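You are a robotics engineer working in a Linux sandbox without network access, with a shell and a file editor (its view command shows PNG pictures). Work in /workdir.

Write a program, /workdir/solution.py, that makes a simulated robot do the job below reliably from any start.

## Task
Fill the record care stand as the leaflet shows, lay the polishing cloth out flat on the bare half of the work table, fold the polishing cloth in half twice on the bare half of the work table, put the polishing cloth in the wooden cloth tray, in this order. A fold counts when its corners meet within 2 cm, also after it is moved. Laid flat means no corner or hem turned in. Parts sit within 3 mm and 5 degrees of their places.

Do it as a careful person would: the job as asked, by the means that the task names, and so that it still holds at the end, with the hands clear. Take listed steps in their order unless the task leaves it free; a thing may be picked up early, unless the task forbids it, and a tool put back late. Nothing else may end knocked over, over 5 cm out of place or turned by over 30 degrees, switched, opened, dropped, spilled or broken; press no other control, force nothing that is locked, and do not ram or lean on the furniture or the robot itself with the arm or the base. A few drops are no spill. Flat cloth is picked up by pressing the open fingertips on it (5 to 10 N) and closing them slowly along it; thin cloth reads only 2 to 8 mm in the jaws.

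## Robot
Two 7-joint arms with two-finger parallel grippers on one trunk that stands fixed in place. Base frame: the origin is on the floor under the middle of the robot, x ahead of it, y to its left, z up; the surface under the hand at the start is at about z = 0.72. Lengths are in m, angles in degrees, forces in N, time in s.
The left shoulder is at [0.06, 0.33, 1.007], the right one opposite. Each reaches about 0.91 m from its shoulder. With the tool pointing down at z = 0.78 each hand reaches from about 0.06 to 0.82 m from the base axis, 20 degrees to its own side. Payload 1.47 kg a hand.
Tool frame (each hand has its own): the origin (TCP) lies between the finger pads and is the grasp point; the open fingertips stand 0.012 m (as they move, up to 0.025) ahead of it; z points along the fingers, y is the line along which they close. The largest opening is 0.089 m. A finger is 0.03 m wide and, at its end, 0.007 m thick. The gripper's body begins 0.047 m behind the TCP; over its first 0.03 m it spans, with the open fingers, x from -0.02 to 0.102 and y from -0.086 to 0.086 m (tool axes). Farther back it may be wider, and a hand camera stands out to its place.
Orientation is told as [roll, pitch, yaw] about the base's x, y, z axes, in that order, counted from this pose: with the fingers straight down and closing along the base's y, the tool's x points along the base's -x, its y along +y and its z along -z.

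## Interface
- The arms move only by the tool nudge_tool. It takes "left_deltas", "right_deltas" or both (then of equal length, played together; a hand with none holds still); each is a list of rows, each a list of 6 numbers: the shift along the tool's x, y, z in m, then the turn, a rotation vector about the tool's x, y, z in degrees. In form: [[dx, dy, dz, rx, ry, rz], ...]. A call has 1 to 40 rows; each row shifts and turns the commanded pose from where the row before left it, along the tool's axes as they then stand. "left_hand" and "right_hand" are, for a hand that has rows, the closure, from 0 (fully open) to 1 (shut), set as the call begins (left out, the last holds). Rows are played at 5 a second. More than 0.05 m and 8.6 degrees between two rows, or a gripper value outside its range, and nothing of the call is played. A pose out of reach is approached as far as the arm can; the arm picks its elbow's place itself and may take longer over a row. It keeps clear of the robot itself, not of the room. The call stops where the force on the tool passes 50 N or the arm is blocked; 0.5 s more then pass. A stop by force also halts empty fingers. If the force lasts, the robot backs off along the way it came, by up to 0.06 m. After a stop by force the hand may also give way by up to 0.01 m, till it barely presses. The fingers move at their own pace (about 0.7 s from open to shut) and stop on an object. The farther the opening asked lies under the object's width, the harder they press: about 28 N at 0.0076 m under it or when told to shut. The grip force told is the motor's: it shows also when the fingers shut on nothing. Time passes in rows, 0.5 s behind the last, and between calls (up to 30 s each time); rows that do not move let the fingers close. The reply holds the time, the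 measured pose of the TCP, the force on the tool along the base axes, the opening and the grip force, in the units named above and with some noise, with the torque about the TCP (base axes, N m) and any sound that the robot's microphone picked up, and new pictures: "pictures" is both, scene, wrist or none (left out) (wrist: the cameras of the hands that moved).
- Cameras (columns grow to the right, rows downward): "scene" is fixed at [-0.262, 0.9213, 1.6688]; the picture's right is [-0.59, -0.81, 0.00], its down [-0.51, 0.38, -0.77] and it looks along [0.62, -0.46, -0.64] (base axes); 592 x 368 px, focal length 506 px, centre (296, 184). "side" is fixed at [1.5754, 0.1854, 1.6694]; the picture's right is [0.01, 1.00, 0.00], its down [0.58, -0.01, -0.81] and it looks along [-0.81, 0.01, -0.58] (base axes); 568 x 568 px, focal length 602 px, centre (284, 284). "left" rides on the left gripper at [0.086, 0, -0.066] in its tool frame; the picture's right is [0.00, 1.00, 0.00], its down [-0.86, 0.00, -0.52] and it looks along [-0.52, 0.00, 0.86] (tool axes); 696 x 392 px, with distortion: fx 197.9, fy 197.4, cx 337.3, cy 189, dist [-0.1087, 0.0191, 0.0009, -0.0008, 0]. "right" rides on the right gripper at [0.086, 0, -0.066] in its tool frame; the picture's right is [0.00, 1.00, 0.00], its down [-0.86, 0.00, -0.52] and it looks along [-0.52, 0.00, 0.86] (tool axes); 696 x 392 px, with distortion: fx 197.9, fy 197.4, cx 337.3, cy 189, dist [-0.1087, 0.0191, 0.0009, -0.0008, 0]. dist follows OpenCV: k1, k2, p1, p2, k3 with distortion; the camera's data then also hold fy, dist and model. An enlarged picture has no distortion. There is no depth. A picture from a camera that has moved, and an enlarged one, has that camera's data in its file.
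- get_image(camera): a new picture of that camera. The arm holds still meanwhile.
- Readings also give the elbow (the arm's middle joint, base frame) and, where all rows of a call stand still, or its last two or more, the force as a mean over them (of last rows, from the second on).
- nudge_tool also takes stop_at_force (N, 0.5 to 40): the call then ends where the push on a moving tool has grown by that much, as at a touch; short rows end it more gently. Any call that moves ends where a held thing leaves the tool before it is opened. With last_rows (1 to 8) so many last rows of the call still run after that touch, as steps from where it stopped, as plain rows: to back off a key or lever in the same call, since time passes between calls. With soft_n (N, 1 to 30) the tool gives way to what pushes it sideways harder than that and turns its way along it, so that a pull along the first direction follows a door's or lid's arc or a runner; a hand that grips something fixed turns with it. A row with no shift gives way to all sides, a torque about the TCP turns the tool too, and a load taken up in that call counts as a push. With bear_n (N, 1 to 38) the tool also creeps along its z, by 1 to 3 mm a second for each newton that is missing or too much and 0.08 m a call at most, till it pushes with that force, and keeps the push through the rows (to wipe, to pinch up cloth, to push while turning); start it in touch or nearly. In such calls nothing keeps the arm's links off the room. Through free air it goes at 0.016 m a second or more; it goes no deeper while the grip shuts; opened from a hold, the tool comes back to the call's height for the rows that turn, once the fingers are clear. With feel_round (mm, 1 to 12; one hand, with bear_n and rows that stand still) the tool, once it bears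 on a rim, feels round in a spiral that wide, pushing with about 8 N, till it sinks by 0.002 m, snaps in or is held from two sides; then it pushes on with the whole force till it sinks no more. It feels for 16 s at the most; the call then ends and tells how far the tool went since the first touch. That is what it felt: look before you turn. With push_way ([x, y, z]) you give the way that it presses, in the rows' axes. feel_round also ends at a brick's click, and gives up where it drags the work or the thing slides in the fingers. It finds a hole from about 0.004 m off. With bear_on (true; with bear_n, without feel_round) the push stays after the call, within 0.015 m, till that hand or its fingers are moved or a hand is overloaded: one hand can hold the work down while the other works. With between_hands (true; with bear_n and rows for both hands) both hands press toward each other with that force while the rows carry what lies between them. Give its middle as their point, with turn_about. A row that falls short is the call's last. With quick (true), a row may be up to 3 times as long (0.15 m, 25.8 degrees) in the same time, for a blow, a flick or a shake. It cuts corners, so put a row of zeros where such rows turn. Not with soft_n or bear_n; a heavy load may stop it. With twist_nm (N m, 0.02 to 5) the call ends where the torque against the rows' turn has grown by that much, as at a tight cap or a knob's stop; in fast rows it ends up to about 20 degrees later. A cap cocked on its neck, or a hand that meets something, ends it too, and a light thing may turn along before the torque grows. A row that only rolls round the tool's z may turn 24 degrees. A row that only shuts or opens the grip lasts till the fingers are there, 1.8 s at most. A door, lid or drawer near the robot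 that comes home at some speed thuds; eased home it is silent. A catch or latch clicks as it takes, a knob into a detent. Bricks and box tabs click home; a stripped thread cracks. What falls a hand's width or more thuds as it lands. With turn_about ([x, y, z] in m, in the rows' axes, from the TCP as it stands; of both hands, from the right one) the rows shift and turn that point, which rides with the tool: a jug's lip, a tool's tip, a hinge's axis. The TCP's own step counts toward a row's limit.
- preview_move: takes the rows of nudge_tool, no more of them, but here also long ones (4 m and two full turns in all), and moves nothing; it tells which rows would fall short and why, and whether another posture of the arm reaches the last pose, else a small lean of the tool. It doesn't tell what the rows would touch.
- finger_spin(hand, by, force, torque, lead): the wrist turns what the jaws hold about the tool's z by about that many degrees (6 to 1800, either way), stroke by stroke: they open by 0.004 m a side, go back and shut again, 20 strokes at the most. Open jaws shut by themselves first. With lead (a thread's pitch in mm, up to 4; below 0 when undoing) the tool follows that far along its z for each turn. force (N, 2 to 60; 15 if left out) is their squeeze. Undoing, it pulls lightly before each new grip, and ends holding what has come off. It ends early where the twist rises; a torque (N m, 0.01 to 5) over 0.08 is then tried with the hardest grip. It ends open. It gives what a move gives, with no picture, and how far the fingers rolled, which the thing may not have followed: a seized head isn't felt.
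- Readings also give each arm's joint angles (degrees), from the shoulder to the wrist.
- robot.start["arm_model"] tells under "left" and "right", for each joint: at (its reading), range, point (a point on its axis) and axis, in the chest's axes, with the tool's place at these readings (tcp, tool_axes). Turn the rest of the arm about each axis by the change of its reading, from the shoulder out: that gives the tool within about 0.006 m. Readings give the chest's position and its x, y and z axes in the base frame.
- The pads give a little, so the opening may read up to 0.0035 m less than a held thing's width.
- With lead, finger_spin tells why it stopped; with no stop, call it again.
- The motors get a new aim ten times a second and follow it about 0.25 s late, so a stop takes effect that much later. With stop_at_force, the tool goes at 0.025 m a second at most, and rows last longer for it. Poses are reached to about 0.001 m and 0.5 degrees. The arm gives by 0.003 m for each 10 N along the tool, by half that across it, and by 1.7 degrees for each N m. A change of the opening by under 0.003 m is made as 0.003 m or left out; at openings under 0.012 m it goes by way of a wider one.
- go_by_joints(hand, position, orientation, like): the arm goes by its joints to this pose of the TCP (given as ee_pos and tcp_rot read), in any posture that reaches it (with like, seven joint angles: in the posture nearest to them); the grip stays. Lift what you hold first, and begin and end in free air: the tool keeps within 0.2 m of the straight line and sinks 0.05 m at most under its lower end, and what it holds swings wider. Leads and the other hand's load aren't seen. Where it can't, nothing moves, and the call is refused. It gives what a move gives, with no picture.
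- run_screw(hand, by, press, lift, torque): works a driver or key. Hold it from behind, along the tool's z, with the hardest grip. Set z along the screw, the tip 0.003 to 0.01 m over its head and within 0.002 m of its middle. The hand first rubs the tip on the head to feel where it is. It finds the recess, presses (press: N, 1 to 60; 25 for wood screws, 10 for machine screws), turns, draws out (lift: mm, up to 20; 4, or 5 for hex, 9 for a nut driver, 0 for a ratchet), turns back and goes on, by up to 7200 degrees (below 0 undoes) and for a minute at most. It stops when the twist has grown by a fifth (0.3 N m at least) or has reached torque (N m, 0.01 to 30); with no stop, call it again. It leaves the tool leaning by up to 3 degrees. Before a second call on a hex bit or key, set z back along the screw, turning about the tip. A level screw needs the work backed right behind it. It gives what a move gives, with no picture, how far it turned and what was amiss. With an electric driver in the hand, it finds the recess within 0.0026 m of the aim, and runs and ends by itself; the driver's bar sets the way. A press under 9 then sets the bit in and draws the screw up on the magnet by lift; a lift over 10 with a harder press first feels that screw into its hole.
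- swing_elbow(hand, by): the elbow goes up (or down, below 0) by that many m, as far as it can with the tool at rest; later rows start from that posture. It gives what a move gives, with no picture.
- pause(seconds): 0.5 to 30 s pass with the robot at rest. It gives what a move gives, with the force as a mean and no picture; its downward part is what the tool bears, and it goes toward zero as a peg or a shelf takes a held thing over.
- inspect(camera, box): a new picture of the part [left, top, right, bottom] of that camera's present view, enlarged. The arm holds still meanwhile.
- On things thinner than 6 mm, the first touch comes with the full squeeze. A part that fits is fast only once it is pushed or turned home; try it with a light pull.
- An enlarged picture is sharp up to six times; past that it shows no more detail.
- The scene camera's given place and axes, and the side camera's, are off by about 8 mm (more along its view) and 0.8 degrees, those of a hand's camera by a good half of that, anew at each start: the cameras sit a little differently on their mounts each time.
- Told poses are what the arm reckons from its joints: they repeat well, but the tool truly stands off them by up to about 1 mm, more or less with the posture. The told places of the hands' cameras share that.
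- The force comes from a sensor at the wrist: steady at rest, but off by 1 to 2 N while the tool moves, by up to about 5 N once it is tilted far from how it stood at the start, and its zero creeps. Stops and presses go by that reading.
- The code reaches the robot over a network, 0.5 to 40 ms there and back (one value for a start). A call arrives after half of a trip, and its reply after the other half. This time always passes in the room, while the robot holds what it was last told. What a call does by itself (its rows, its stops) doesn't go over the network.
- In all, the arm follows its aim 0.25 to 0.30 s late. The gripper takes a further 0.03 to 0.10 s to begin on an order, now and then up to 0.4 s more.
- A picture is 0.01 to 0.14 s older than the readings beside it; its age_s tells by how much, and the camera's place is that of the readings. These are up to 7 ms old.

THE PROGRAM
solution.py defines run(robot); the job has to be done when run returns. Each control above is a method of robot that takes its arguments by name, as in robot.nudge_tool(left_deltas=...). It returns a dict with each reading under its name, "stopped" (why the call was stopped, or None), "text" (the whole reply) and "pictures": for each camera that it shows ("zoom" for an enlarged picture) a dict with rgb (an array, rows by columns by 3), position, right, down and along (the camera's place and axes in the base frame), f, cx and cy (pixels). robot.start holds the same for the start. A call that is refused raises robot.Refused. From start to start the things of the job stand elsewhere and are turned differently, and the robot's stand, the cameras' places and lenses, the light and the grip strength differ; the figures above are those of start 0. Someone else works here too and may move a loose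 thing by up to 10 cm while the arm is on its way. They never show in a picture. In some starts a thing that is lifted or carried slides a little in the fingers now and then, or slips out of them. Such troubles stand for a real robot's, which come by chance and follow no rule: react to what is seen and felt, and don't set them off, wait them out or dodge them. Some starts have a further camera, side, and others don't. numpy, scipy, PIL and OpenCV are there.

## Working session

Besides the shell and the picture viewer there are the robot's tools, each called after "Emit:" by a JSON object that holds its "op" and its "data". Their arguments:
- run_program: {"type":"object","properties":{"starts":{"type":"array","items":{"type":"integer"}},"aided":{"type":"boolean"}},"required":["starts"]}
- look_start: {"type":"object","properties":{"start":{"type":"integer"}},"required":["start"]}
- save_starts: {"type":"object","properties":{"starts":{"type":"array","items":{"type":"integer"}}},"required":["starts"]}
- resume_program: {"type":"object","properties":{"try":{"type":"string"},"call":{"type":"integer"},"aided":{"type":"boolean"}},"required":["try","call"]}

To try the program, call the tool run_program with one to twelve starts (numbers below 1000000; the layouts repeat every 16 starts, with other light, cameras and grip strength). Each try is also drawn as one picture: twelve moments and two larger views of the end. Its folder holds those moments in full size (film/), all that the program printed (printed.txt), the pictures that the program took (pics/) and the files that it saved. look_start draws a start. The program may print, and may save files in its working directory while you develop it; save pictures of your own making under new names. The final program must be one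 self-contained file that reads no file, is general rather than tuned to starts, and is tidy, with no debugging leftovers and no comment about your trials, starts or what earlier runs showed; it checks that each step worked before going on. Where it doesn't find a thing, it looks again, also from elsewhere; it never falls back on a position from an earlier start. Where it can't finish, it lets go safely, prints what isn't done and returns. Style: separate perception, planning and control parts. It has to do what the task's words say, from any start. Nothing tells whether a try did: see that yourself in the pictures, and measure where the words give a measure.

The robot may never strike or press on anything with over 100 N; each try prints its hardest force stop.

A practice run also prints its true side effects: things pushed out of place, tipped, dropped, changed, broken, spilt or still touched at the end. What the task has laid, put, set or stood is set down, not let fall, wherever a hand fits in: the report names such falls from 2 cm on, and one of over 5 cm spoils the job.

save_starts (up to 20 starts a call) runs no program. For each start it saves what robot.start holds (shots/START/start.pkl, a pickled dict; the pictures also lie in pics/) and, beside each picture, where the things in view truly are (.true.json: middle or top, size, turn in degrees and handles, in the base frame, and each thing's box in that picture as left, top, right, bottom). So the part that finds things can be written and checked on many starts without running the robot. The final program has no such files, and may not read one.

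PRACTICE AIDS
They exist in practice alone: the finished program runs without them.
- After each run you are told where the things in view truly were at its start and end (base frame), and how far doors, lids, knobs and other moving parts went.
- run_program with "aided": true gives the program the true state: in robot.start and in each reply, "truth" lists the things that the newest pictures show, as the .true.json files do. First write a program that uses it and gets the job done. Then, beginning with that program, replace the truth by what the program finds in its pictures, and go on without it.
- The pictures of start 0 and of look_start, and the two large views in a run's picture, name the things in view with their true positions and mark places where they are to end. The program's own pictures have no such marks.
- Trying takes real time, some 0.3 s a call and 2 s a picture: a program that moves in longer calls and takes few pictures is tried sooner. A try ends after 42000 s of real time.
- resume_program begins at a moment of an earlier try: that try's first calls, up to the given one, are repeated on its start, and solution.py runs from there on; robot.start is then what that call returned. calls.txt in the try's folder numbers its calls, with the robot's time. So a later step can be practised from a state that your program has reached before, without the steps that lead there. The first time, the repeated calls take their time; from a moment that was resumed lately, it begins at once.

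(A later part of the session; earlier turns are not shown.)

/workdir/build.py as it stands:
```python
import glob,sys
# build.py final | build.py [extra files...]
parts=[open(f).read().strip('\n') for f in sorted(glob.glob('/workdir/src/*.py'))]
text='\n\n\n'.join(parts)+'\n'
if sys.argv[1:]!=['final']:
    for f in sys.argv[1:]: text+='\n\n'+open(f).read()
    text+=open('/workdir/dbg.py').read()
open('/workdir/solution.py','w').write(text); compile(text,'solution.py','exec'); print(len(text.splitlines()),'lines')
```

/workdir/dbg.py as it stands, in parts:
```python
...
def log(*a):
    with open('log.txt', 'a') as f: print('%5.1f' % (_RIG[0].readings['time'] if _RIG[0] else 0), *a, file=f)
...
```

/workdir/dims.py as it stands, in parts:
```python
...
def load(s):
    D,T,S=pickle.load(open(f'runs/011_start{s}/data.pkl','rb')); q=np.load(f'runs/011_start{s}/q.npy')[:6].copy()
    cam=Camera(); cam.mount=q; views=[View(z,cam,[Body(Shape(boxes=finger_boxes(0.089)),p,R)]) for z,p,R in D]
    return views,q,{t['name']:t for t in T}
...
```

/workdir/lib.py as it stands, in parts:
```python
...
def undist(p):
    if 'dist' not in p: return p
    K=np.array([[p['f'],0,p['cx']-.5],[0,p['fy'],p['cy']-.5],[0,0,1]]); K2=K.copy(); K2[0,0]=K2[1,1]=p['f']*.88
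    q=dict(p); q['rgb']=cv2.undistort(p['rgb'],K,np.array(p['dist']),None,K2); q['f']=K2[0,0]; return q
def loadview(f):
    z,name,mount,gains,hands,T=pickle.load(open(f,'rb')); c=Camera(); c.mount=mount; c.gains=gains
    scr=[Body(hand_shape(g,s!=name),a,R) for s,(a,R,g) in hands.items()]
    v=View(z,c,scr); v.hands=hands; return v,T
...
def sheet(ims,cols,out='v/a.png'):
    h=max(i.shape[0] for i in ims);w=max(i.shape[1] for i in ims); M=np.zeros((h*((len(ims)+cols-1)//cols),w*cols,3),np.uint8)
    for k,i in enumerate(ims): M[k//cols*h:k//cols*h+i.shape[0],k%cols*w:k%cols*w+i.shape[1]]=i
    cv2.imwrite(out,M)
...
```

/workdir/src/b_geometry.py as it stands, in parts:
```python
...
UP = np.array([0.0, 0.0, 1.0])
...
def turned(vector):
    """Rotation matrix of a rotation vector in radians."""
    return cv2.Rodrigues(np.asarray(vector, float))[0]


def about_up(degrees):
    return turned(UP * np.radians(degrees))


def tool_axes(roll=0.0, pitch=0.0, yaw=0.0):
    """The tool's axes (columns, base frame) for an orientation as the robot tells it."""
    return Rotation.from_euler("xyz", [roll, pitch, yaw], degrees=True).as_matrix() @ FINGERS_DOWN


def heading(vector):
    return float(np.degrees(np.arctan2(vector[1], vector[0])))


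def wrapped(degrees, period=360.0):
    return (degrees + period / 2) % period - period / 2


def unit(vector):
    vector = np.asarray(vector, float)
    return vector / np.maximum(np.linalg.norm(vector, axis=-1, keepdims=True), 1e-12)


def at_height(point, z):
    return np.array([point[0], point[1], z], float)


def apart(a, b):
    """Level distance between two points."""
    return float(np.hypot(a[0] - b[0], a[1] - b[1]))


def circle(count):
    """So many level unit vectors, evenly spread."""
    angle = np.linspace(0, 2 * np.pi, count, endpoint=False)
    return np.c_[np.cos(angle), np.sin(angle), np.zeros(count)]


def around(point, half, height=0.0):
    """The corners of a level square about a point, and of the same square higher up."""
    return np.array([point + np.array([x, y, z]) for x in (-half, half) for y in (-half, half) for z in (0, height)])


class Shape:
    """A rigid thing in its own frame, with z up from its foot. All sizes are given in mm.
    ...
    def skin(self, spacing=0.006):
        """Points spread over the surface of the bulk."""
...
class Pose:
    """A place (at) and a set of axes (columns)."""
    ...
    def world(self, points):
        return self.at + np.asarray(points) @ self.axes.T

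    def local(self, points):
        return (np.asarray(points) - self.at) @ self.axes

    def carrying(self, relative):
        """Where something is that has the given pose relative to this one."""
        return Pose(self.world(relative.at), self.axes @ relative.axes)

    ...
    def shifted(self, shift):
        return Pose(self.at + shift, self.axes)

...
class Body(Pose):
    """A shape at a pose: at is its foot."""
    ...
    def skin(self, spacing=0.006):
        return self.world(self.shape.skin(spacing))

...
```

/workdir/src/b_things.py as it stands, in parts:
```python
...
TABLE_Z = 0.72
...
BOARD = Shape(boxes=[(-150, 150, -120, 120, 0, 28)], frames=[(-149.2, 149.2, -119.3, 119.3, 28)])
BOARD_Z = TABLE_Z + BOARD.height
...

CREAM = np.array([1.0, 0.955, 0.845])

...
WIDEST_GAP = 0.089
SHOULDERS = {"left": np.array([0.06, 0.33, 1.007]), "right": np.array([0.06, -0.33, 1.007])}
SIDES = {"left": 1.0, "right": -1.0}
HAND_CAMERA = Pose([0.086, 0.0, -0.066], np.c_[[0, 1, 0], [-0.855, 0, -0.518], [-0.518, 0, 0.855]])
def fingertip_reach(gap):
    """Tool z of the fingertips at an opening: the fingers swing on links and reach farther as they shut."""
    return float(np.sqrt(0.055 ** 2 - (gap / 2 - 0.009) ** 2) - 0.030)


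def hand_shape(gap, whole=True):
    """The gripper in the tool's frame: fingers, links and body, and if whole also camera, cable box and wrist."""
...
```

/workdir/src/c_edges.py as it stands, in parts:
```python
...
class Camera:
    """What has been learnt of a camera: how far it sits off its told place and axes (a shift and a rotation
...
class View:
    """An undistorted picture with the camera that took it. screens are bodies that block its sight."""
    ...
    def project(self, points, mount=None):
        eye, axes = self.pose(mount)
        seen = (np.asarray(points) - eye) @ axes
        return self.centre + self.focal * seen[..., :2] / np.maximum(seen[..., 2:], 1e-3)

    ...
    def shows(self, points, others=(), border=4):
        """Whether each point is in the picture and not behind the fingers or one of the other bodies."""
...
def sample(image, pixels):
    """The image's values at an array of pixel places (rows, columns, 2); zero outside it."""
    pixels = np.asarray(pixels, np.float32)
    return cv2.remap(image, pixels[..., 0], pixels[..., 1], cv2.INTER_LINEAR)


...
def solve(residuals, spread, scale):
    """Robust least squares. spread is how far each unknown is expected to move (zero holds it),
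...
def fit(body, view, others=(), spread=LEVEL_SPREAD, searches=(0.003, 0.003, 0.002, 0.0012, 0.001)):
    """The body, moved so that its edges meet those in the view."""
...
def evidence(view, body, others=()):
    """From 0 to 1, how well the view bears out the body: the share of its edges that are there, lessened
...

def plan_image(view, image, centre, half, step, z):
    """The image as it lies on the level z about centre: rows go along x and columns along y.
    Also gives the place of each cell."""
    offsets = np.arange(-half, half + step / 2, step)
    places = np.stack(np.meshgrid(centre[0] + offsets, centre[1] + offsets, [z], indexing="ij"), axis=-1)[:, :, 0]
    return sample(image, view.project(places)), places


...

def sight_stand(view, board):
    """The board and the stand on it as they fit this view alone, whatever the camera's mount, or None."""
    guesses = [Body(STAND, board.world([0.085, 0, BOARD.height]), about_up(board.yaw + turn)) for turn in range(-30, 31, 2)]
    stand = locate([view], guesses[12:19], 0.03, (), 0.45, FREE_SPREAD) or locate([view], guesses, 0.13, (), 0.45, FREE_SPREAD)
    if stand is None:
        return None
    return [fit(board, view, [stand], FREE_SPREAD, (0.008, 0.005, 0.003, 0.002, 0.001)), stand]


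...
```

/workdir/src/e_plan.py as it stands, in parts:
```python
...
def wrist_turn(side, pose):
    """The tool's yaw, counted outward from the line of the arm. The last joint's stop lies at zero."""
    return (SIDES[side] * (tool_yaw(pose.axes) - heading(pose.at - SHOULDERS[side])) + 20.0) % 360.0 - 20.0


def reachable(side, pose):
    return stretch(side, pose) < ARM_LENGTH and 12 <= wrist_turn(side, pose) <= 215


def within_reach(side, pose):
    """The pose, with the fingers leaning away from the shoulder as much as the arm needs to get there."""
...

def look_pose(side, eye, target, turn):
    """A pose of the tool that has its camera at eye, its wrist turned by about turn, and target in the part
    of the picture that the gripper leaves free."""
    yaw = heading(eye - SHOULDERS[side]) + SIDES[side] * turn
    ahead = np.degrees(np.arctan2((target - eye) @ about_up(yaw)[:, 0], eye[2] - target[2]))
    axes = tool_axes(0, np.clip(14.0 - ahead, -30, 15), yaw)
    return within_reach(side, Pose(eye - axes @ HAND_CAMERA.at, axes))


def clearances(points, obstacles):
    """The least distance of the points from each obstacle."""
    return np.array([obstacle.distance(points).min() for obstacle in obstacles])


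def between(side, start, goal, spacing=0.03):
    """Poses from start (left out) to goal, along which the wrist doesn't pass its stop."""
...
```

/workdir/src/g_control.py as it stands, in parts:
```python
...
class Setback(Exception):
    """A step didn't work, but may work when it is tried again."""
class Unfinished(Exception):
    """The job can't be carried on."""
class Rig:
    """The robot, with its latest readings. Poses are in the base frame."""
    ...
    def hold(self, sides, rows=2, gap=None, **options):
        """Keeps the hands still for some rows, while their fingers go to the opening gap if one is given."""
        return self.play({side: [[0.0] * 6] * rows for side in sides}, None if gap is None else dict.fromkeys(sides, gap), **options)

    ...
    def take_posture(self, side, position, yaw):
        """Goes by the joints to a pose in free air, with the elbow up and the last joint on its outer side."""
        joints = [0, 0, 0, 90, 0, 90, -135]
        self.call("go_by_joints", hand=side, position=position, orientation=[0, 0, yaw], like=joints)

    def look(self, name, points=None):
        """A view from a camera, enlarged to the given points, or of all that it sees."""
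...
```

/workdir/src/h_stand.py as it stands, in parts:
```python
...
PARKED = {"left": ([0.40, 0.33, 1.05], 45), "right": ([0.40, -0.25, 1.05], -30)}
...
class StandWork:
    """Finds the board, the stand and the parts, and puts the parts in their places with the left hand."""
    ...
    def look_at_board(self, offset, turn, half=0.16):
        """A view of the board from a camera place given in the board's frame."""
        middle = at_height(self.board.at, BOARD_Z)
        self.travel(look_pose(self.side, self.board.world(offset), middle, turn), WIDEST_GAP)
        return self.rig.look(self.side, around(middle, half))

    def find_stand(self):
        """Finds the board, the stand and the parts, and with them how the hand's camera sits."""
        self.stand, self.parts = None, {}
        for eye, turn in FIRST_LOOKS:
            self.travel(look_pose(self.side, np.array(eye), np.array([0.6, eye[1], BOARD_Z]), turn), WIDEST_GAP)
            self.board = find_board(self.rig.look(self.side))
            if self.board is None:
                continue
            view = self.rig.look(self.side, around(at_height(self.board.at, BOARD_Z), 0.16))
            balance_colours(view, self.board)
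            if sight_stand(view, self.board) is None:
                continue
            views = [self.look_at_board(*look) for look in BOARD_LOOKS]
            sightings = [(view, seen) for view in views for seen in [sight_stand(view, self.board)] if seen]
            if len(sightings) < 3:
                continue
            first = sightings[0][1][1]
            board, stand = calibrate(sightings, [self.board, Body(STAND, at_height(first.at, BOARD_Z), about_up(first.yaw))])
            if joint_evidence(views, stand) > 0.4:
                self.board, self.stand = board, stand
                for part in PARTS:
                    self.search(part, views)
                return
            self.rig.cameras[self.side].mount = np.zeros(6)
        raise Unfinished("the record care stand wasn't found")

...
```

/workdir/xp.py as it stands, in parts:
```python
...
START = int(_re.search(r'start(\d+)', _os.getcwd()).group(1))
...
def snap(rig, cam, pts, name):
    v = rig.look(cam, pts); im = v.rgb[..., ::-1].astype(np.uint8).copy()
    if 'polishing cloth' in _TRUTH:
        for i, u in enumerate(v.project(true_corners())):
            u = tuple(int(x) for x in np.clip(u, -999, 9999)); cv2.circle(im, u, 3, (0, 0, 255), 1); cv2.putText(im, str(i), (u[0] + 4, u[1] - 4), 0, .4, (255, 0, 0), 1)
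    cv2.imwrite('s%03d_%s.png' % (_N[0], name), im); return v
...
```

View /workdir/v/a.png

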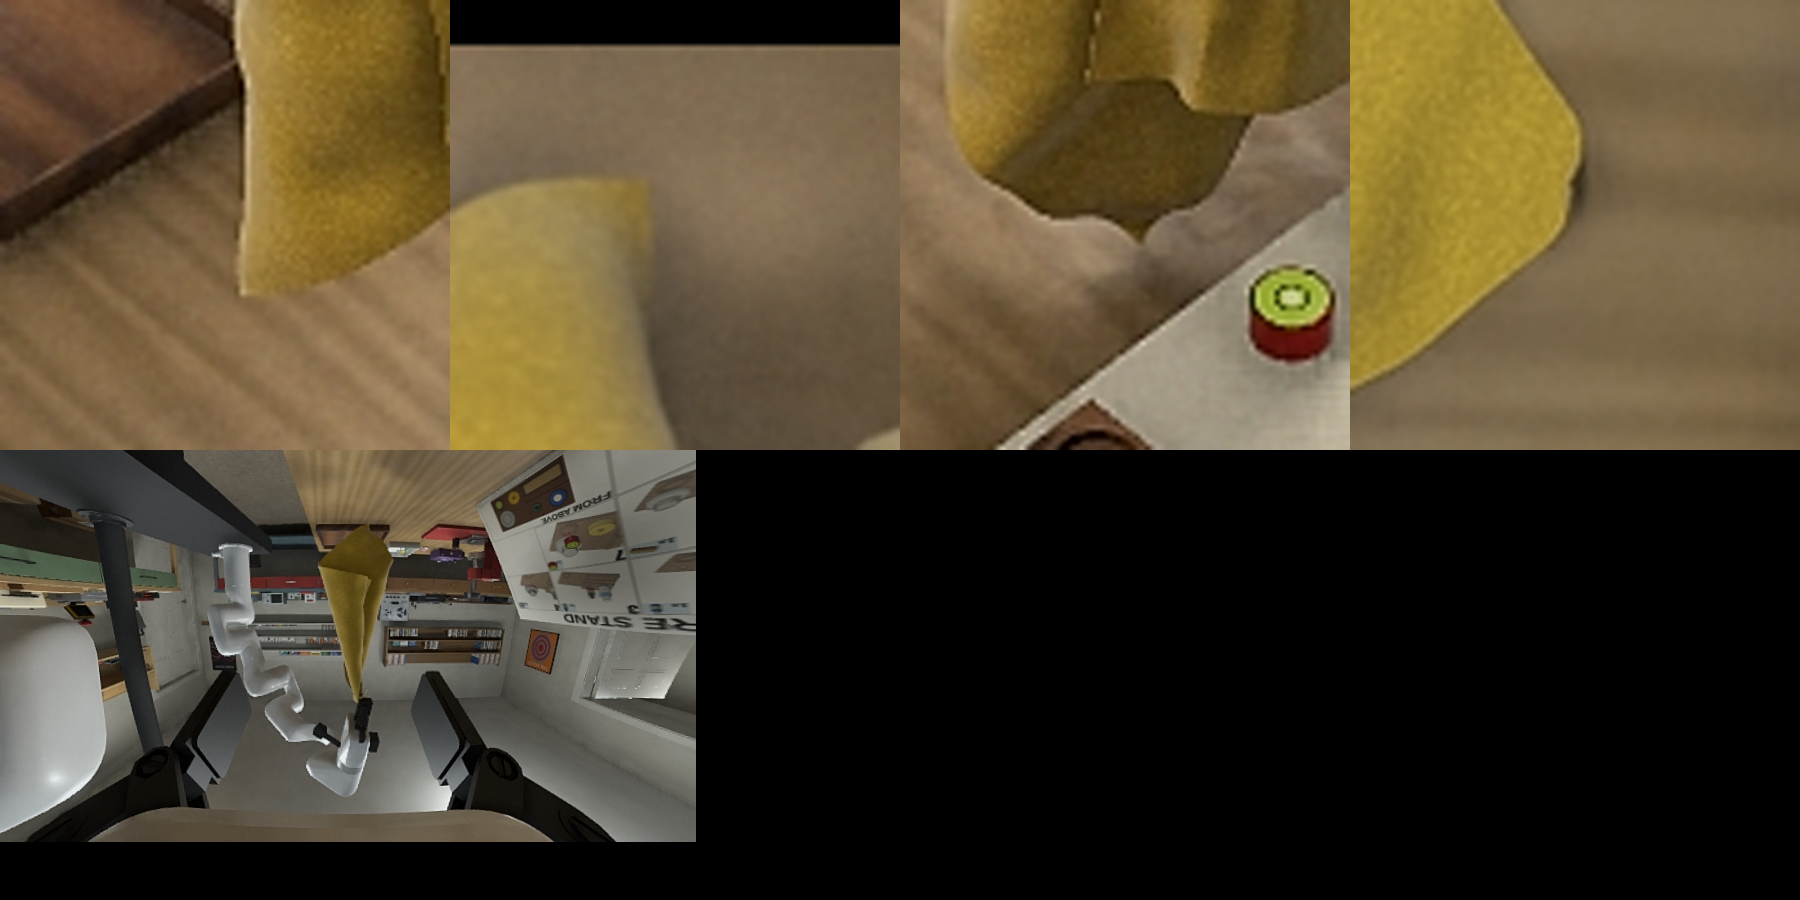

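```bash
cd /workdir && python - <<'E'
import re
s=open('src/c_edges.py').read()
old=s[s.index('def plan_image('):s.index('def sight_stand(')]
new='''class Plan:
    """A level grid of square cells about the origin of a frame: rows go along its x and columns along its y."""

    def __init__(self, frame, half, step):
        self.frame, self.step = frame, step
        offsets = np.arange(-half, half + step / 2, step)
        self.cells = np.stack(np.meshgrid(offsets, offsets, [0.0], indexing="ij"), axis=-1)[:, :, 0]
        self.places = frame.world(self.cells)

    def of(self, view, image):
        """The image as it lies on the grid."""
        return sample(image, view.project(self.places))

    def known(self, view):
        """Which cells the view shows."""
        stride = max(1, round(0.008 / self.step))
        coarse = self.places[::stride, ::stride]
        shown = ndimage.binary_erosion(view.shows(coarse.reshape(-1, 3)).reshape(coarse.shape[:2]), border_value=1)
        return np.kron(shown, np.ones((stride, stride), bool))[:len(self.places), :len(self.places)]


def find_pattern(view, tones, plan, pattern):
    """Where on the plan the tones best match a pattern (bright where pattern(x, y) holds), as a pose, or None."""
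    image, known = plan.of(view, tones), plan.known(view)
    if not known.any():
        return None
    image = np.where(known, image, np.median(image[known])).astype(np.float32)
    patch = Plan(Pose(np.zeros(3)), 0.19, plan.step).cells
    candidates = []
    for yaw in range(-44, 45, 4):
        x, y, _ = np.moveaxis(patch @ about_up(yaw), -1, 0)
        match = cv2.matchTemplate(image, pattern(np.abs(x), np.abs(y), x).astype(np.float32), cv2.TM_CCOEFF_NORMED)
        row, column = np.unravel_index(match.argmax(), match.shape)
        middle = plan.places[row + len(patch) // 2, column + len(patch) // 2]
        candidates.append((match.max(), Pose(at_height(middle, TABLE_Z), plan.frame.axes @ about_up(yaw))))
    merit, pose = max(candidates, key=lambda candidate: candidate[0])
    return pose if merit > 0.4 else None


def find_board(view):
    """The care board, as a bright oblong with a dark one across one end, or None."""
    def pattern(deep, wide, x):
        return (deep < 0.15) & (wide < 0.12) & ~((np.abs(x - 0.085) < 0.055) & (wide < 0.108))

    pose = find_pattern(view, view.tones[..., 2], Plan(Pose((0.7, 0.4, BOARD_Z)), 0.5, 0.005), pattern)
    return pose and Body(BOARD, pose.at, pose.axes)


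'''
s=s.replace(old,new); open('src/c_edges.py','w').write(s)
s=open('src/b_things.py').read()
s=s.replace('''CREAM = np''','''TRAY = Shape(boxes=[(-112.5, 112.5, -112.5, 112.5, 0, 5), (-112.5, -107.5, -112.5, 112.5, 0, 21.5), (107.5, 112.5, -112.5, 112.5, 0, 21.5),
                    (-112.5, 112.5, -112.5, -107.5, 0, 21.5), (-112.5, 112.5, 107.5, 112.5, 0, 21.5)],
             frames=[(-112.5, 112.5, -112.5, 112.5, 21.5), (-112.5, 112.5, -112.5, 112.5, 0.5)])
TRAY_FLOOR = 0.005
TRAY_ROOM = 0.215

CLOTH_SIDE = 0.312

CREAM = np''')
open('src/b_things.py','w').write(s)
E
cat > src/d_cloth.py <<'E'
# ======================================================================================
# Perception: the table's edge, the tray and the cloth
# ======================================================================================

def find_table_edge(view, board):
    """A frame on the table's near edge beside the board, with its x into the table, or None."""
    plan = Plan(Pose(at_height(board.world([-0.15, -0.3, 0]), TABLE_Z), board.axes), 0.3, 0.002)
    wood = plan.of(view, 2 * view.tones[..., 0] - view.tones[..., 2])
    known = ndimage.binary_erosion(plan.known(view), iterations=3)
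    rise = known * ndimage.gaussian_filter(wood, (1, 2), order=(1, 0))
    rows, columns = np.arange(len(rise)), np.flatnonzero(known.sum(axis=0) > 60)[::3]
    if len(columns) < 30:
        return None
    slopes = np.arange(-0.3, 0.301, 0.01)
    lines = np.round(rows[:, None, None] + slopes[:, None] * (columns - len(rise) // 2)).astype(int)
    merits = np.percentile(rise[np.clip(lines, 0, len(rise) - 1), columns], 40, axis=-1)
    if merits.max() < 0.03:
        return None
    near = np.clip(lines[np.unravel_index(merits.argmax(), merits.shape)] + np.arange(-2, 3)[:, None], 0, len(rise) - 1)
    weights = np.maximum(rise[near, columns], 0) ** 2
    points = plan.cells[near, columns]
    slope, offset = np.polyfit(points[..., 1].ravel(), points[..., 0].ravel(), 1, w=np.sqrt(weights).ravel())
    return plan.frame.carrying(Pose([offset, 0, 0], about_up(-np.degrees(np.arctan(slope)))))


def fit_tray(view, guess):
    """The tray as the view shows it near a guess, or None."""
    tray = fit(Body(TRAY, guess.at, guess.axes), view, searches=(0.008, 0.006, 0.004, 0.003, 0.002, 0.0015))
    return tray if evidence(view, tray) > 0.3 else None


def find_tray(view, edge):
    """The tray, as a dark square on the table, or None."""
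    plan = Plan(edge.carrying(Pose([0.15, -0.25, 0.012])), 0.5, 0.005)
    redness = view.tones[..., 0] - 1.5 * view.tones[..., 1]
    pose = find_pattern(view, redness, plan, lambda deep, wide, _: (deep < 0.113) & (wide < 0.113))
    return pose and fit_tray(view, pose)


def yellowness(view):
    """How yellow each pixel is, in a measure by which wood and all greys are alike."""
    red, green, blue = np.moveaxis(np.log(cv2.GaussianBlur(view.rgb, (0, 0), 1.0) + 4.0), -1, 0)
    return (green - blue) + 2 * (green - red)


class Outline:
    """What all the views show as covered by the cloth, at some height over the bench and in the bench's frame."""

    def __init__(self, views, bench, height=0.0015):
        self.middle = np.array([0.16, 0.0, 0.0])
        self.plan = Plan(bench.carrying(Pose(self.middle + UP * height)), 0.42, 0.0012)
        seen, bare = False, False
        for view in views:
            tint, known = self.plan.of(view, yellowness(view)), self.plan.known(view)
            if known.any():
                seen, bare = seen | known, bare | (known & (tint < np.percentile(tint[known], 25) + 0.22))
        covered = np.broadcast_to(seen & ~bare, self.plan.cells.shape[:2]).astype(np.uint8)
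        covered = cv2.morphologyEx(covered, cv2.MORPH_CLOSE, np.ones((3, 3), np.uint8))
        contours = cv2.findContours(covered, cv2.RETR_EXTERNAL, cv2.CHAIN_APPROX_NONE)[0]
        contour = max(contours, key=cv2.contourArea, default=np.zeros((1, 1, 2), np.int32))
        inside = cv2.drawContours(np.zeros_like(covered), [contour], 0, 1, cv2.FILLED)
        self.area = float(inside.sum()) * self.plan.step ** 2
        self.is_whole = bool((seen | ~ndimage.binary_dilation(inside, iterations=2)).all())
        self.centre = self.middle + (self.plan.cells[inside > 0].mean(axis=0) if self.area else 0)
        self.gaps = self.plan.step * (cv2.distanceTransform(1 - inside, cv2.DIST_L2, 5) - cv2.distanceTransform(inside, cv2.DIST_L2, 5))
        self.points = self.evenly_spaced(self.middle + self.plan.cells[contour[:, 0, 1], contour[:, 0, 0]])
        ahead = np.roll(self.points, -5, axis=0) - np.roll(self.points, 5, axis=0)
        self.normals = unit(np.cross(ahead, UP))
        if ((self.points - self.centre) * self.normals).sum() < 0:
            self.points, self.normals = self.points[::-1], -self.normals[::-1]

    @staticmethod
    def evenly_spaced(points):
        """Points 1 mm apart along a closed line."""
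        points = ndimage.gaussian_filter1d(points, 1.0, axis=0, mode="wrap")
        lengths = np.r_[0, np.cumsum(np.linalg.norm(np.diff(points, axis=0), axis=1))]
        return np.c_[tuple(np.interp(np.arange(0, lengths[-1] + 1e-4, 0.001), lengths, values) for values in points.T)]

    def gap(self, points):
        """How far each point lies outside the outline; below zero inside it."""
        cells = (np.atleast_2d(points) - self.middle - self.plan.cells[0, 0]) / self.plan.step
        return ndimage.map_coordinates(self.gaps, cells[:, :2].T, order=1, mode="nearest")

    def spikes(self, arm=25):
        """The outline's outward corners, the sharpest first: each as its place, the way inward and its angle."""
        before, after = (unit(np.roll(self.points, shift, axis=0) - self.points) for shift in (arm, -arm))
        angles = np.degrees(np.arctan2(np.cross(after, before)[:, 2], (after * before).sum(axis=1))) % 360
        sharpest = np.flatnonzero((angles == ndimage.minimum_filter1d(angles, 2 * arm + 1, mode="wrap")) & (angles < 140))
        return [(self.points[k], unit(before[k] + after[k]), angles[k]) for k in sharpest[np.argsort(angles[sharpest])]]


def fit_oblong(outline, size):
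    """The pose of an oblong of this size (along its x and y) that has as much of the outline on its sides as can be."""
    half, best, most = np.array(size) / 2, None, -np.inf
    places = np.arange(-0.1, 0.1001, 0.002)[:, None]
    for yaw in np.arange(-45, 45, 1.5):
        axes = about_up(yaw)
        points, normals = (outline.points[::4] - outline.centre) @ axes, outline.normals[::4] @ axes
        shift, merit = np.zeros(3), 0.0
        for k in (0, 1):
            facing = np.where(np.abs(normals[:, k]) > 0.96, np.sign(normals[:, k]), np.nan)
            merits = (np.abs(points[:, k] - places - facing * half[k]) < 0.004).sum(axis=1)
            merits = merits - 0.5 * (np.abs(points[:, k] - places) > half[k] + 0.008).sum(axis=1)
            shift[k], merit = places[merits.argmax(), 0], merit + merits.max()
        if merit > most:
            best, most = Pose(outline.centre + axes @ shift, axes), merit

    def residuals(change):
        pose = best.carrying(Pose([*change[:2], 0], about_up(change[2])))
        misses = np.abs(pose.local(outline.points)[:, :2]) - half
        return misses.max(axis=1), np.ones(len(misses))

    for scale in (0.003, 0.002):
        change = solve(lambda change: (residuals(change)[0] / scale, residuals(change)[1]), np.array([0.005, 0.005, 2.0]), 1.0)
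        best = best.carrying(Pose([*change[:2], 0], about_up(change[2])))
    return best
E
cat >> lib.py <<'E'
def drawplan(view,o,extra=(),k=1.0):
    im=o.plan.of(view,view.rgb)[...,::-1].astype(np.uint8).copy()
    U=lambda p:tuple(int(round(x)) for x in ((np.asarray(p)-o.middle-o.plan.cells[0,0])/o.plan.step)[1::-1])
    for p in o.points[::3]: cv2.circle(im,U(p),0,(255,0,255),-1)
    for p,d,a in o.spikes(): cv2.line(im,U(p),U(p+.02*d),(255,0,0),1)
    for poly in extra: cv2.polylines(im,[np.array([U(p) for p in poly])],True,(0,0,255),1)
    im=im[::-1,::-1]; return im[120:-130,110:-110].copy()
E
cat > t.py <<'E'
from lib import *
for s in range(16):
    st=pickle.load(open('shots/%d/start.pkl'%s,'rb'))
    T={}
    for f in glob.glob('shots/%d/pics/*.true.json'%s): T.update({t['name']:t for t in json.load(open(f))['things']})
    b=np.array(T['cream care board']['centre']); tr=T.get('tray') or T.get('wooden cloth tray'); tp=np.array(tr.get('top') or tr['centre'])
    board=Body(BOARD,[b[0],b[1],.72])
    hand=Body(hand_shape(.089,False),st['right_ee_pos'],tool_axes(*st['right_tcp_rot']))
    v=View(undist(st['pictures']['right']),Camera(),[hand]); t0=time.time()
    e=find_table_edge(v,board); t1=time.time()
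    t=e and find_tray(v,e); t2=time.time()
    print(s,e and ((e.at[0]-b[0])*1000,heading(e.axes[:,0])),t and ((t.at-tp)[:2]*1000,round(t.yaw-tr['yaw']-90,1),round(evidence(v,t),2)),'%.2f %.2f'%(t1-t0,t2-t1))
ims=[]
for f in ('runs/017_start9/v010.pkl',):
    v,T=loadview(f); bench=Pose([.37,.055,.72]); t0=time.time(); o=Outline([v],bench); t1=time.time(); q=fit_oblong(o,(.312,.312)); print(t1-t0,time.time()-t1,o.area/.312**2,o.is_whole,q.at,heading(q.axes[:,0]),[(p,round(a)) for p,d,a in o.spikes()])
    cs=q.world([[-.156,-.156,0],[-.156,.156,0],[.156,.156,0],[.156,-.156,0]]); print(o.gap(cs)*1000)
    ims.append(drawplan(v,o,[cs]))
sheet(ims,3)
E
python t.py
```

```text
0 (np.float64(-197.49903012772373), -0.39915211948532714) (array([-0.79, -0.25]), 0.1, 0.76) 0.06 0.04
1 (np.float64(-199.69763787027662), 0.30017610748026097) None 0.04 0.04
2 (np.float64(-198.32570110659336), 0.06624025072240619) (array([ 0.54, -4.4 ]), -0.3, 0.64) 0.04 0.04
3 (np.float64(-205.26884906530285), -0.13843505076067877) (array([-11.09,  -1.04]), -0.8, 0.64) 0.05 0.04
4 (np.float64(-205.81103154129437), -0.36896301535997095) (array([-278.12,  164.96]), 0.8, 0.45) 0.04 0.04
5 (np.float64(-187.89858139441668), -0.4520570517290346) (array([7.74, 6.06]), -0.1, 0.51) 0.04 0.04
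6 (np.float64(-196.0953316564911), 0.11529532275005995) (array([4.54, 2.1 ]), -0.3, 0.69) 0.04 0.04
7 (np.float64(-197.8294821605832), 0.9123459638569309) (array([ 1.98, -1.01]), 0.3, 0.89) 0.04 0.04
8 (np.float64(-190.4678817939011), -0.011866584166958384) (array([6.57, 2.37]), 3.8, 0.46) 0.04 0.04
9 (np.float64(-203.72863318819395), -0.5166052620971177) (array([-8.11, -7.05]), -0.0, 0.65) 0.04 0.04
10 (np.float64(-202.51171742251546), 0.45391020959036565) (array([ -1.81, -16.24]), 0.6, 0.62) 0.04 0.04
11 (np.float64(-208.2051874998585), -0.3802825058618941) (array([-15.05,   4.12]), 0.9, 0.56) 0.04 0.04
12 (np.float64(-203.3900631675235), 0.45682649501259) (array([-10.65,  -5.63]), -0.2, 0.7) 0.04 0.04
13 (np.float64(-189.56271446173977), 0.24144948089597854) (array([ 0.42, -2.23]), 1.1, 0.62) 0.04 0.04
14 (np.float64(-183.21445275829063), 0.1249350518926581) (array([27.34,  0.41]), -1.4, 0.58) 0.04 0.04
15 (np.float64(-231.65284660334729), 0.5588796367557767) (array([-293.85,  213.27]), 5.5, 0.37) 0.04 0.04
0.0761268138885498 0.015642642974853516 1.042766272189349 True [ 0.15 -0.02  0.  ] 0.663406400243413 [(array([-0.  , -0.18,  0.  ]), 97), (array([-0.01,  0.14,  0.  ]), 98), (array([ 0.32, -0.17,  0.  ]), 99), (array([0.31, 0.13, 0.  ]), 113)]
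[ 2.6   1.26  2.59 -1.22]
```

View /workdir/v/a.png

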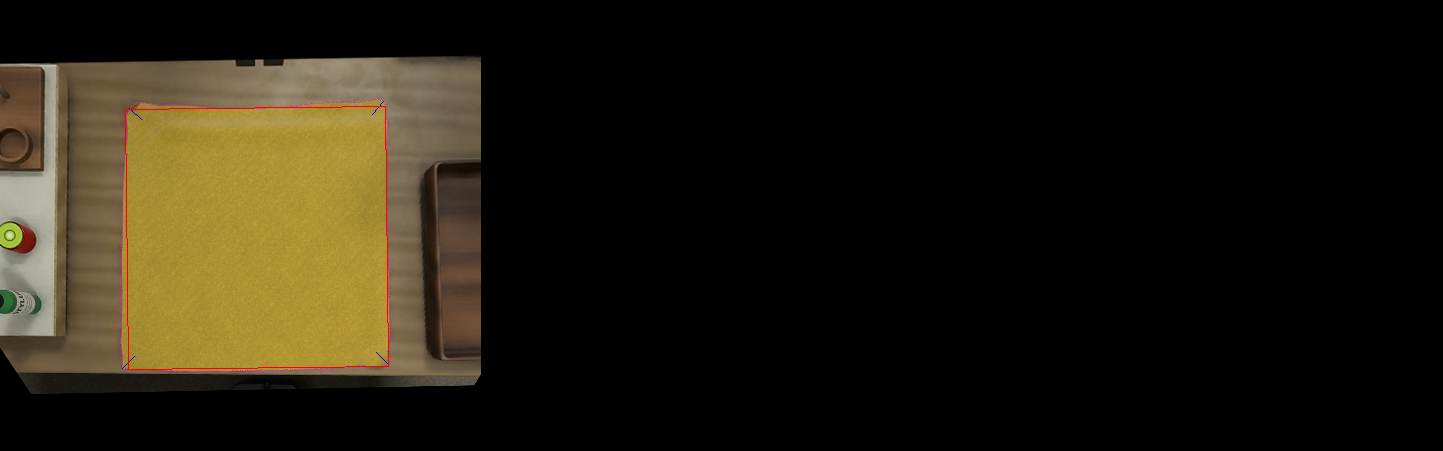

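```bash
cd /workdir && python - <<'E'
s=open('src/d_cloth.py').read()
s=s.replace('''    plan = Plan(edge.carrying(Pose([0.15, -0.25, 0.012])), 0.5, 0.005)''','''    plan = Plan(edge.carrying(Pose([0.42, -0.25, 0.012])), 0.5, 0.005)''')
open('src/d_cloth.py','w').write(s)
s=open('src/e_plan.py').read()
old=s[s.index('def look_pose('):s.index('def clearances(')]
new='''def yaw_for(side, point, turn):
    """The tool's yaw that has the wrist turned by so much at a point."""
    return heading(point - SHOULDERS[side]) + SIDES[side] * turn


def look_pose(side, eye, target, yaw):
    """A pose of the tool that has its camera at eye, and target in the part of the picture that the gripper leaves free."""
    ahead = np.degrees(np.arctan2((target - eye) @ about_up(yaw)[:, 0], eye[2] - target[2]))
    axes = tool_axes(0, np.clip(14.0 - ahead, -30, 15), yaw)
    return within_reach(side, Pose(eye - axes @ HAND_CAMERA.at, axes))


'''
s=s.replace(old,new); open('src/e_plan.py','w').write(s)
s=open('src/h_stand.py').read()
s=s.replace('''        middle = at_height(self.board.at, BOARD_Z)
        self.travel(look_pose(self.side, self.board.world(offset), middle, turn), WIDEST_GAP)
''','''        middle, eye = at_height(self.board.at, BOARD_Z), self.board.world(offset)
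        self.travel(look_pose(self.side, eye, middle, yaw_for(self.side, eye, turn)), WIDEST_GAP)
''')
s=s.replace('''            self.travel(look_pose(self.side, np.array(eye), np.array([0.6, eye[1], BOARD_Z]), turn), WIDEST_GAP)
''','''            eye = np.array(eye)
            self.travel(look_pose(self.side, eye, np.array([0.6, eye[1], BOARD_Z]), yaw_for(self.side, eye, turn)), WIDEST_GAP)
''')
open('src/h_stand.py','w').write(s)
E
cat > src/f_cloth.py <<'E'
# ======================================================================================
# Planning: where to pinch the cloth and how to lead it
# ======================================================================================

HALF = CLOTH_SIDE / 2
CORNERS = np.array([[-1, -1, 0], [1, -1, 0], [1, 1, 0], [-1, 1, 0]], float)
HEM_INSET = 0.052
SIDE_INSET = 0.028
CREASE_OPENING = 0.066


def fingertips(pose, gap=0.0):
    return pose.at + fingertip_reach(gap) * pose.axes[:, 2]


def tip_pose(side, tip, axes):
    """The pose of the tool that has its shut fingertips at tip, leaning as much as the arm needs."""
    for _ in range(2):
        axes = within_reach(side, Pose(tip - fingertip_reach(0.0) * axes[:, 2], axes)).axes
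    return Pose(tip - fingertip_reach(0.0) * axes[:, 2], axes)


def pinch_pose(side, point, closing, opening, turn=100):
    """The pose that has both open fingertips level at a point, closing along a heading, or None.
    Of the two ways round, it takes the one whose wrist is turned nearest to turn."""
    for lean in (0, *np.outer(np.arange(2, 21, 2), (-1, 1)).ravel()):
        poses = []
        for yaw in (closing - 90, closing + 90):
            axes = tool_axes(0, lean, yaw)
            tip = point + UP * 0.015 * np.sin(np.radians(abs(lean)))
            poses.append(Pose(tip - fingertip_reach(opening) * axes[:, 2], axes))
        poses = [pose for pose in poses if reachable(side, pose) and reachable(side, pose.shifted(UP * 0.05))]
        if poses:
            return min(poses, key=lambda pose: abs(wrist_turn(side, pose) - turn))
    return None


def upright(side, pose, tip):
    """Axes with the fingers straight down and as near to the pose's yaw as the wrist allows at tip."""
    turn = wrist_turn(side, pose) + SIDES[side] * wrapped(heading(pose.at - SHOULDERS[side]) - heading(tip - SHOULDERS[side]))
    return tool_axes(0, 0, yaw_for(side, tip, np.clip(turn, 15, 212)))


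def side_gaps(outline, oblong, size, corner_margin=0.02):
    """For the near, right, far and left side of an oblong, how far points along it lie outside the outline."""
    corners = oblong.world(CORNERS * [*size, 0] / 2)
    gaps = []
    for a, b in zip(np.roll(corners, 1, axis=0), corners):
        gaps.append(outline.gap(np.linspace(a + corner_margin * unit(b - a), b - corner_margin * unit(b - a), 40)))
    return np.array(gaps)


def hem_points(square, end):
    """Where the left and the right hand pinch the near (end -1) or far (end 1) hem."""
    return {side: square.world([end * (HALF - HEM_INSET), sign * (HALF - SIDE_INSET), 0]) for side, sign in SIDES.items()}


def hem_is_open(outline, square, end):
    """Whether the near (end -1) or far (end 1) hem lies straight, with the cloth spread where it is pinched."""
    hem = [[end * HALF, y, 0] for y in np.linspace(-HALF + 0.045, HALF - 0.045, 20)]
    sides = [[end * (HALF - x), y, 0] for x in np.linspace(0.04, 0.09, 6) for y in (-HALF, HALF)]
    return np.abs(outline.gap(square.world(hem))).max() < 0.009 and np.abs(outline.gap(square.world(sides))).max() < 0.011
E
cat > src/i_cloth.py <<'E'
# ======================================================================================
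# The job, steps 2 to 4: the cloth
# ======================================================================================

RESTING = {"left": Pose([0.36, 0.50, 1.05], tool_axes(0, 0, 70)), "right": Pose([0.36, -0.36, 1.05], tool_axes(0, 0, -50))}
BENCH_LOOKS = (([0.07, 0.0, 0.42], 0), ([0.20, 0.10, 0.33], 25), ([0.03, 0.14, 0.44], 10))
BOTH = ("left", "right")


class Bench:
    """The bare strip of table between the board and the tray, and the hands' moves over it. Places are given
    in its frame: from the middle of its near edge, x into the table, y to the left, z up from the top."""

    def __init__(self, rig, board):
        self.rig = rig
        self.board = board
        self.frame = Pose(at_height(board.world([-0.2, -0.33, 0]), TABLE_Z), board.axes)
        self.tray = None
        self.width = 0.0

    def survey(self):
        """Finds the table's edge and the tray, and centres the frame between the tray and the board."""
        for eye, yaw in BENCH_LOOKS:
            self.bring_camera(eye, [0.12, 0, 0], yaw)
            view = self.rig.look("left", self.frame.world([[x, y, 0] for x in (-0.08, 0.3) for y in (-0.5, 0.25)]))
            edge = find_table_edge(view, self.board)
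            self.tray = edge and find_tray(view, edge)
            if self.tray:
                right, left = edge.local(self.tray.skin(0.05))[:, 1].max(), edge.local(self.board.skin(0.05))[:, 1].min()
                self.frame, self.width = edge.carrying(Pose([0, (left + right) / 2, 0])), left - right
                return
        raise Unfinished("the table's edge and the wooden cloth tray weren't found")

    # ---- looking ----

    def bring_camera(self, eye, target, yaw):
        pose = look_pose("left", self.frame.world(eye), self.frame.world(target), heading(self.frame.axes[:, 0]) + yaw)
        self.travel({"left": pose}, 0.16, {"left": 0.0})

    def view(self, look=0):
        eye, yaw = BENCH_LOOKS[look]
        self.bring_camera(eye, [0.145, 0, 0], yaw)
        return self.rig.look("left", self.frame.world([[x, y, 0] for x in (-0.03, 0.38) for y in (-0.27, 0.27)]))

    # ---- moving ----

    def move(self, paths, *pace, **options):
        stopped = self.rig.move(paths, *pace, **options)
        if stopped:
            raise Setback(stopped)

    def tip(self, side):
        return self.frame.local(fingertips(self.rig.pose(side), self.rig.gap(side)))

    def travel(self, goals, height, gaps=None):
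        """Takes hands to their goals, with the TCP at least so high over the table on the way."""
        paths = {}
        for side, goal in goals.items():
            ends = [within_reach(side, Pose(at_height(pose.at, max(pose.at[2], TABLE_Z + height)), pose.axes))
                    for pose in (self.rig.pose(side), goal)]
            paths[side] = [ends[0], *between(side, *ends), goal]
        longest = max(map(len, paths.values()))
        self.move({side: [path[round(k * (len(path) - 1) / (longest - 1))] for k in range(longest)] for side, path in paths.items()},
                  0.22, gaps, 1)

    def rest(self, *sides):
        self.travel({side: RESTING[side] for side in sides}, 0.2)

    def lead(self, tracks, speed, tilts=None, **options):
        """Leads the fingertips of each hand along its track. tilts are, for each point of the tracks,
        how far the fingers lean toward the bench's x."""
        paths = {}
        for side, track in tracks.items():
            pose, paths[side] = self.rig.pose(side), []
            for point, tilt in zip(self.frame.world(track), np.zeros(len(track)) if tilts is None else tilts):
                axes = turned(-np.radians(tilt) * self.frame.axes[:, 1]) @ upright(side, pose, point)
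                paths[side].append(tip_pose(side, point, axes))
        return self.rig.move(paths, speed, **options)

    def pinch(self, pinches, opening, layers=1):
        """Presses the open fingertips on the cloth and shuts them along it. pinches gives each hand's pose."""
        sides = list(pinches)
        self.travel({side: pose.shifted(UP * 0.035) for side, pose in pinches.items()}, 0.1, dict.fromkeys(sides, opening))
        self.move({side: [pose.shifted(UP * (0.001 + 0.002 * layers))] for side, pose in pinches.items()}, 0.05, rest=1)
        self.rig.hold(sides, 2, bear_n=7)
        self.rig.hold(sides, 2, 0.0, bear_n=7)
E
cat > xq.py <<'E'
# ---- cloth experiment helpers (dev only) ----
def dev_bench(rig, fresh=True):
    f = '/workdir/cache/bench%d.pkl' % START
    if fresh:
        rig.move({"right": [RESTING['right']]})
        rig.take_posture("left", *PARKED["left"])
        sw = StandWork(rig); sw.search = lambda *a: True; sw.find_stand()
        b = Bench(rig, sw.board); b.survey()
        _pk.dump((b.board.at, b.board.axes, b.frame.at, b.frame.axes, b.tray.at, b.tray.axes, b.width, rig.cameras['left'].mount, rig.cameras['left'].gains), open(f, 'wb'))
        t = _TRUTH.get('wooden cloth tray') or _TRUTH.get('tray')
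        log('bench', (b.frame.at - b.board.at) * 1000, round(heading(b.frame.axes[:, 0]), 2), 'w %.3f' % b.width, 'tray', t and ((b.tray.at - (t.get('top') or t['centre'])) * 1000, b.tray.yaw - t['yaw'] - 90))
    else:
        d = _pk.load(open(f, 'rb')); b = Bench(rig, Body(BOARD, d[0], d[1])); b.frame = Pose(d[2], d[3]); b.tray = Body(TRAY, d[4], d[5]); b.width = d[6]
        rig.cameras['left'].mount, rig.cameras['left'].gains = d[7:9]
    _BENCH[0] = b
    return b
_BENCH = [None]
def tc():
    c = _TRUTH.get('polishing cloth')
    if not c: return None
    k = _BENCH[0].frame.local(np.array(c['own_corners']))
    log('  TRUE', (k * 1000).round().astype(int).tolist(), 'open', c['lies_open'], 'top %.0f' % (c['top_z'] * 1000 - 720), 'sides', np.linalg.norm(k - np.roll(k, 1, 0), axis=1) * 1000)
    return k
def planpic(view, o, name, polys=(), dots=()):
    im = o.plan.of(view, view.rgb)[..., ::-1].astype(np.uint8)[::-1, ::-1].copy(); n = len(im) - 1
    U = lambda p: tuple(n - int(round(x)) for x in ((np.asarray(p) - o.middle - o.plan.cells[0, 0]) / o.plan.step)[1::-1])
    for p in o.points[::4]: cv2.circle(im, U(p), 0, (255, 0, 255), -1)
    for poly in polys: cv2.polylines(im, [np.array([U(p) for p in poly])], True, (0, 0, 255), 1)
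    for p in dots: cv2.drawMarker(im, U(p), (255, 255, 0), cv2.MARKER_CROSS, 9)
    k = tc()
    for i, p in enumerate([] if k is None else k): cv2.circle(im, U(p), 3, (255, 0, 0), 1); cv2.putText(im, str(i), (U(p)[0] + 4, U(p)[1] - 4), 0, .45, (255, 0, 0), 1)
    cv2.imwrite('s%03d_%s.png' % (_N[0], name), im[170:-180, 120:-120])
E
cat > e1.py <<'E'
def run(robot):
    rig = Rig(robot); b = dev_bench(rig); V = (START // 16) % 4
    views = [b.view(1), b.view(0)]; o = Outline(views, b.frame)
    log([(p * 1000, round(a)) for p, d, a in o.spikes()], o.area / CLOTH_SIDE ** 2)
    k = tc(); p, d, a = min(o.spikes(), key=lambda s: apart(s[0], k[1]))
    ins, turn, op = [(0.045, 0, 0.05), (0.04, 90, 0.05), (0.03, 90, 0.04), (0.055, 0, 0.066)][V]
    q = p + ins * d; planpic(views[1], o, 'heap', dots=[p, q])
    b.rest('left')
    b.pinch({'right': pinch_pose('right', b.frame.world(q), heading(d) + turn, op)}, op, 3)
    t = b.tip('right'); w = b.width / 2
    log(b.lead({'right': [t + UP * 0.08, [0.08, -0.02, 0.40], [0.05, 0.0, 0.42]]}, 0.15)); snap(rig, 'scene', around(b.frame.world([0.05, 0, 0]), 0.12, 0.45), 'hang'); tc()
    log(b.lead({'right': [[-0.08, 0.07, 0.41], [-0.08, 0.08, 0.24], [0.02, 0.07, 0.11], [0.12, 0.02, 0.05], [0.2, -0.07, 0.045], [0.22, -w - 0.02, 0.045]]}, 0.15))
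    v = b.view(0); o = Outline([v], b.frame); A = b.tip('right')
    log([(p * 1000, round(a), round(apart(p, A) * 1000)) for p, d, a in o.spikes()], o.area / CLOTH_SIDE ** 2)
    planpic(v, o, 'kite', dots=[s[0] for s in o.spikes()])
E
python build.py xp.py xq.py e1.py
```

```text
1637 lines
```

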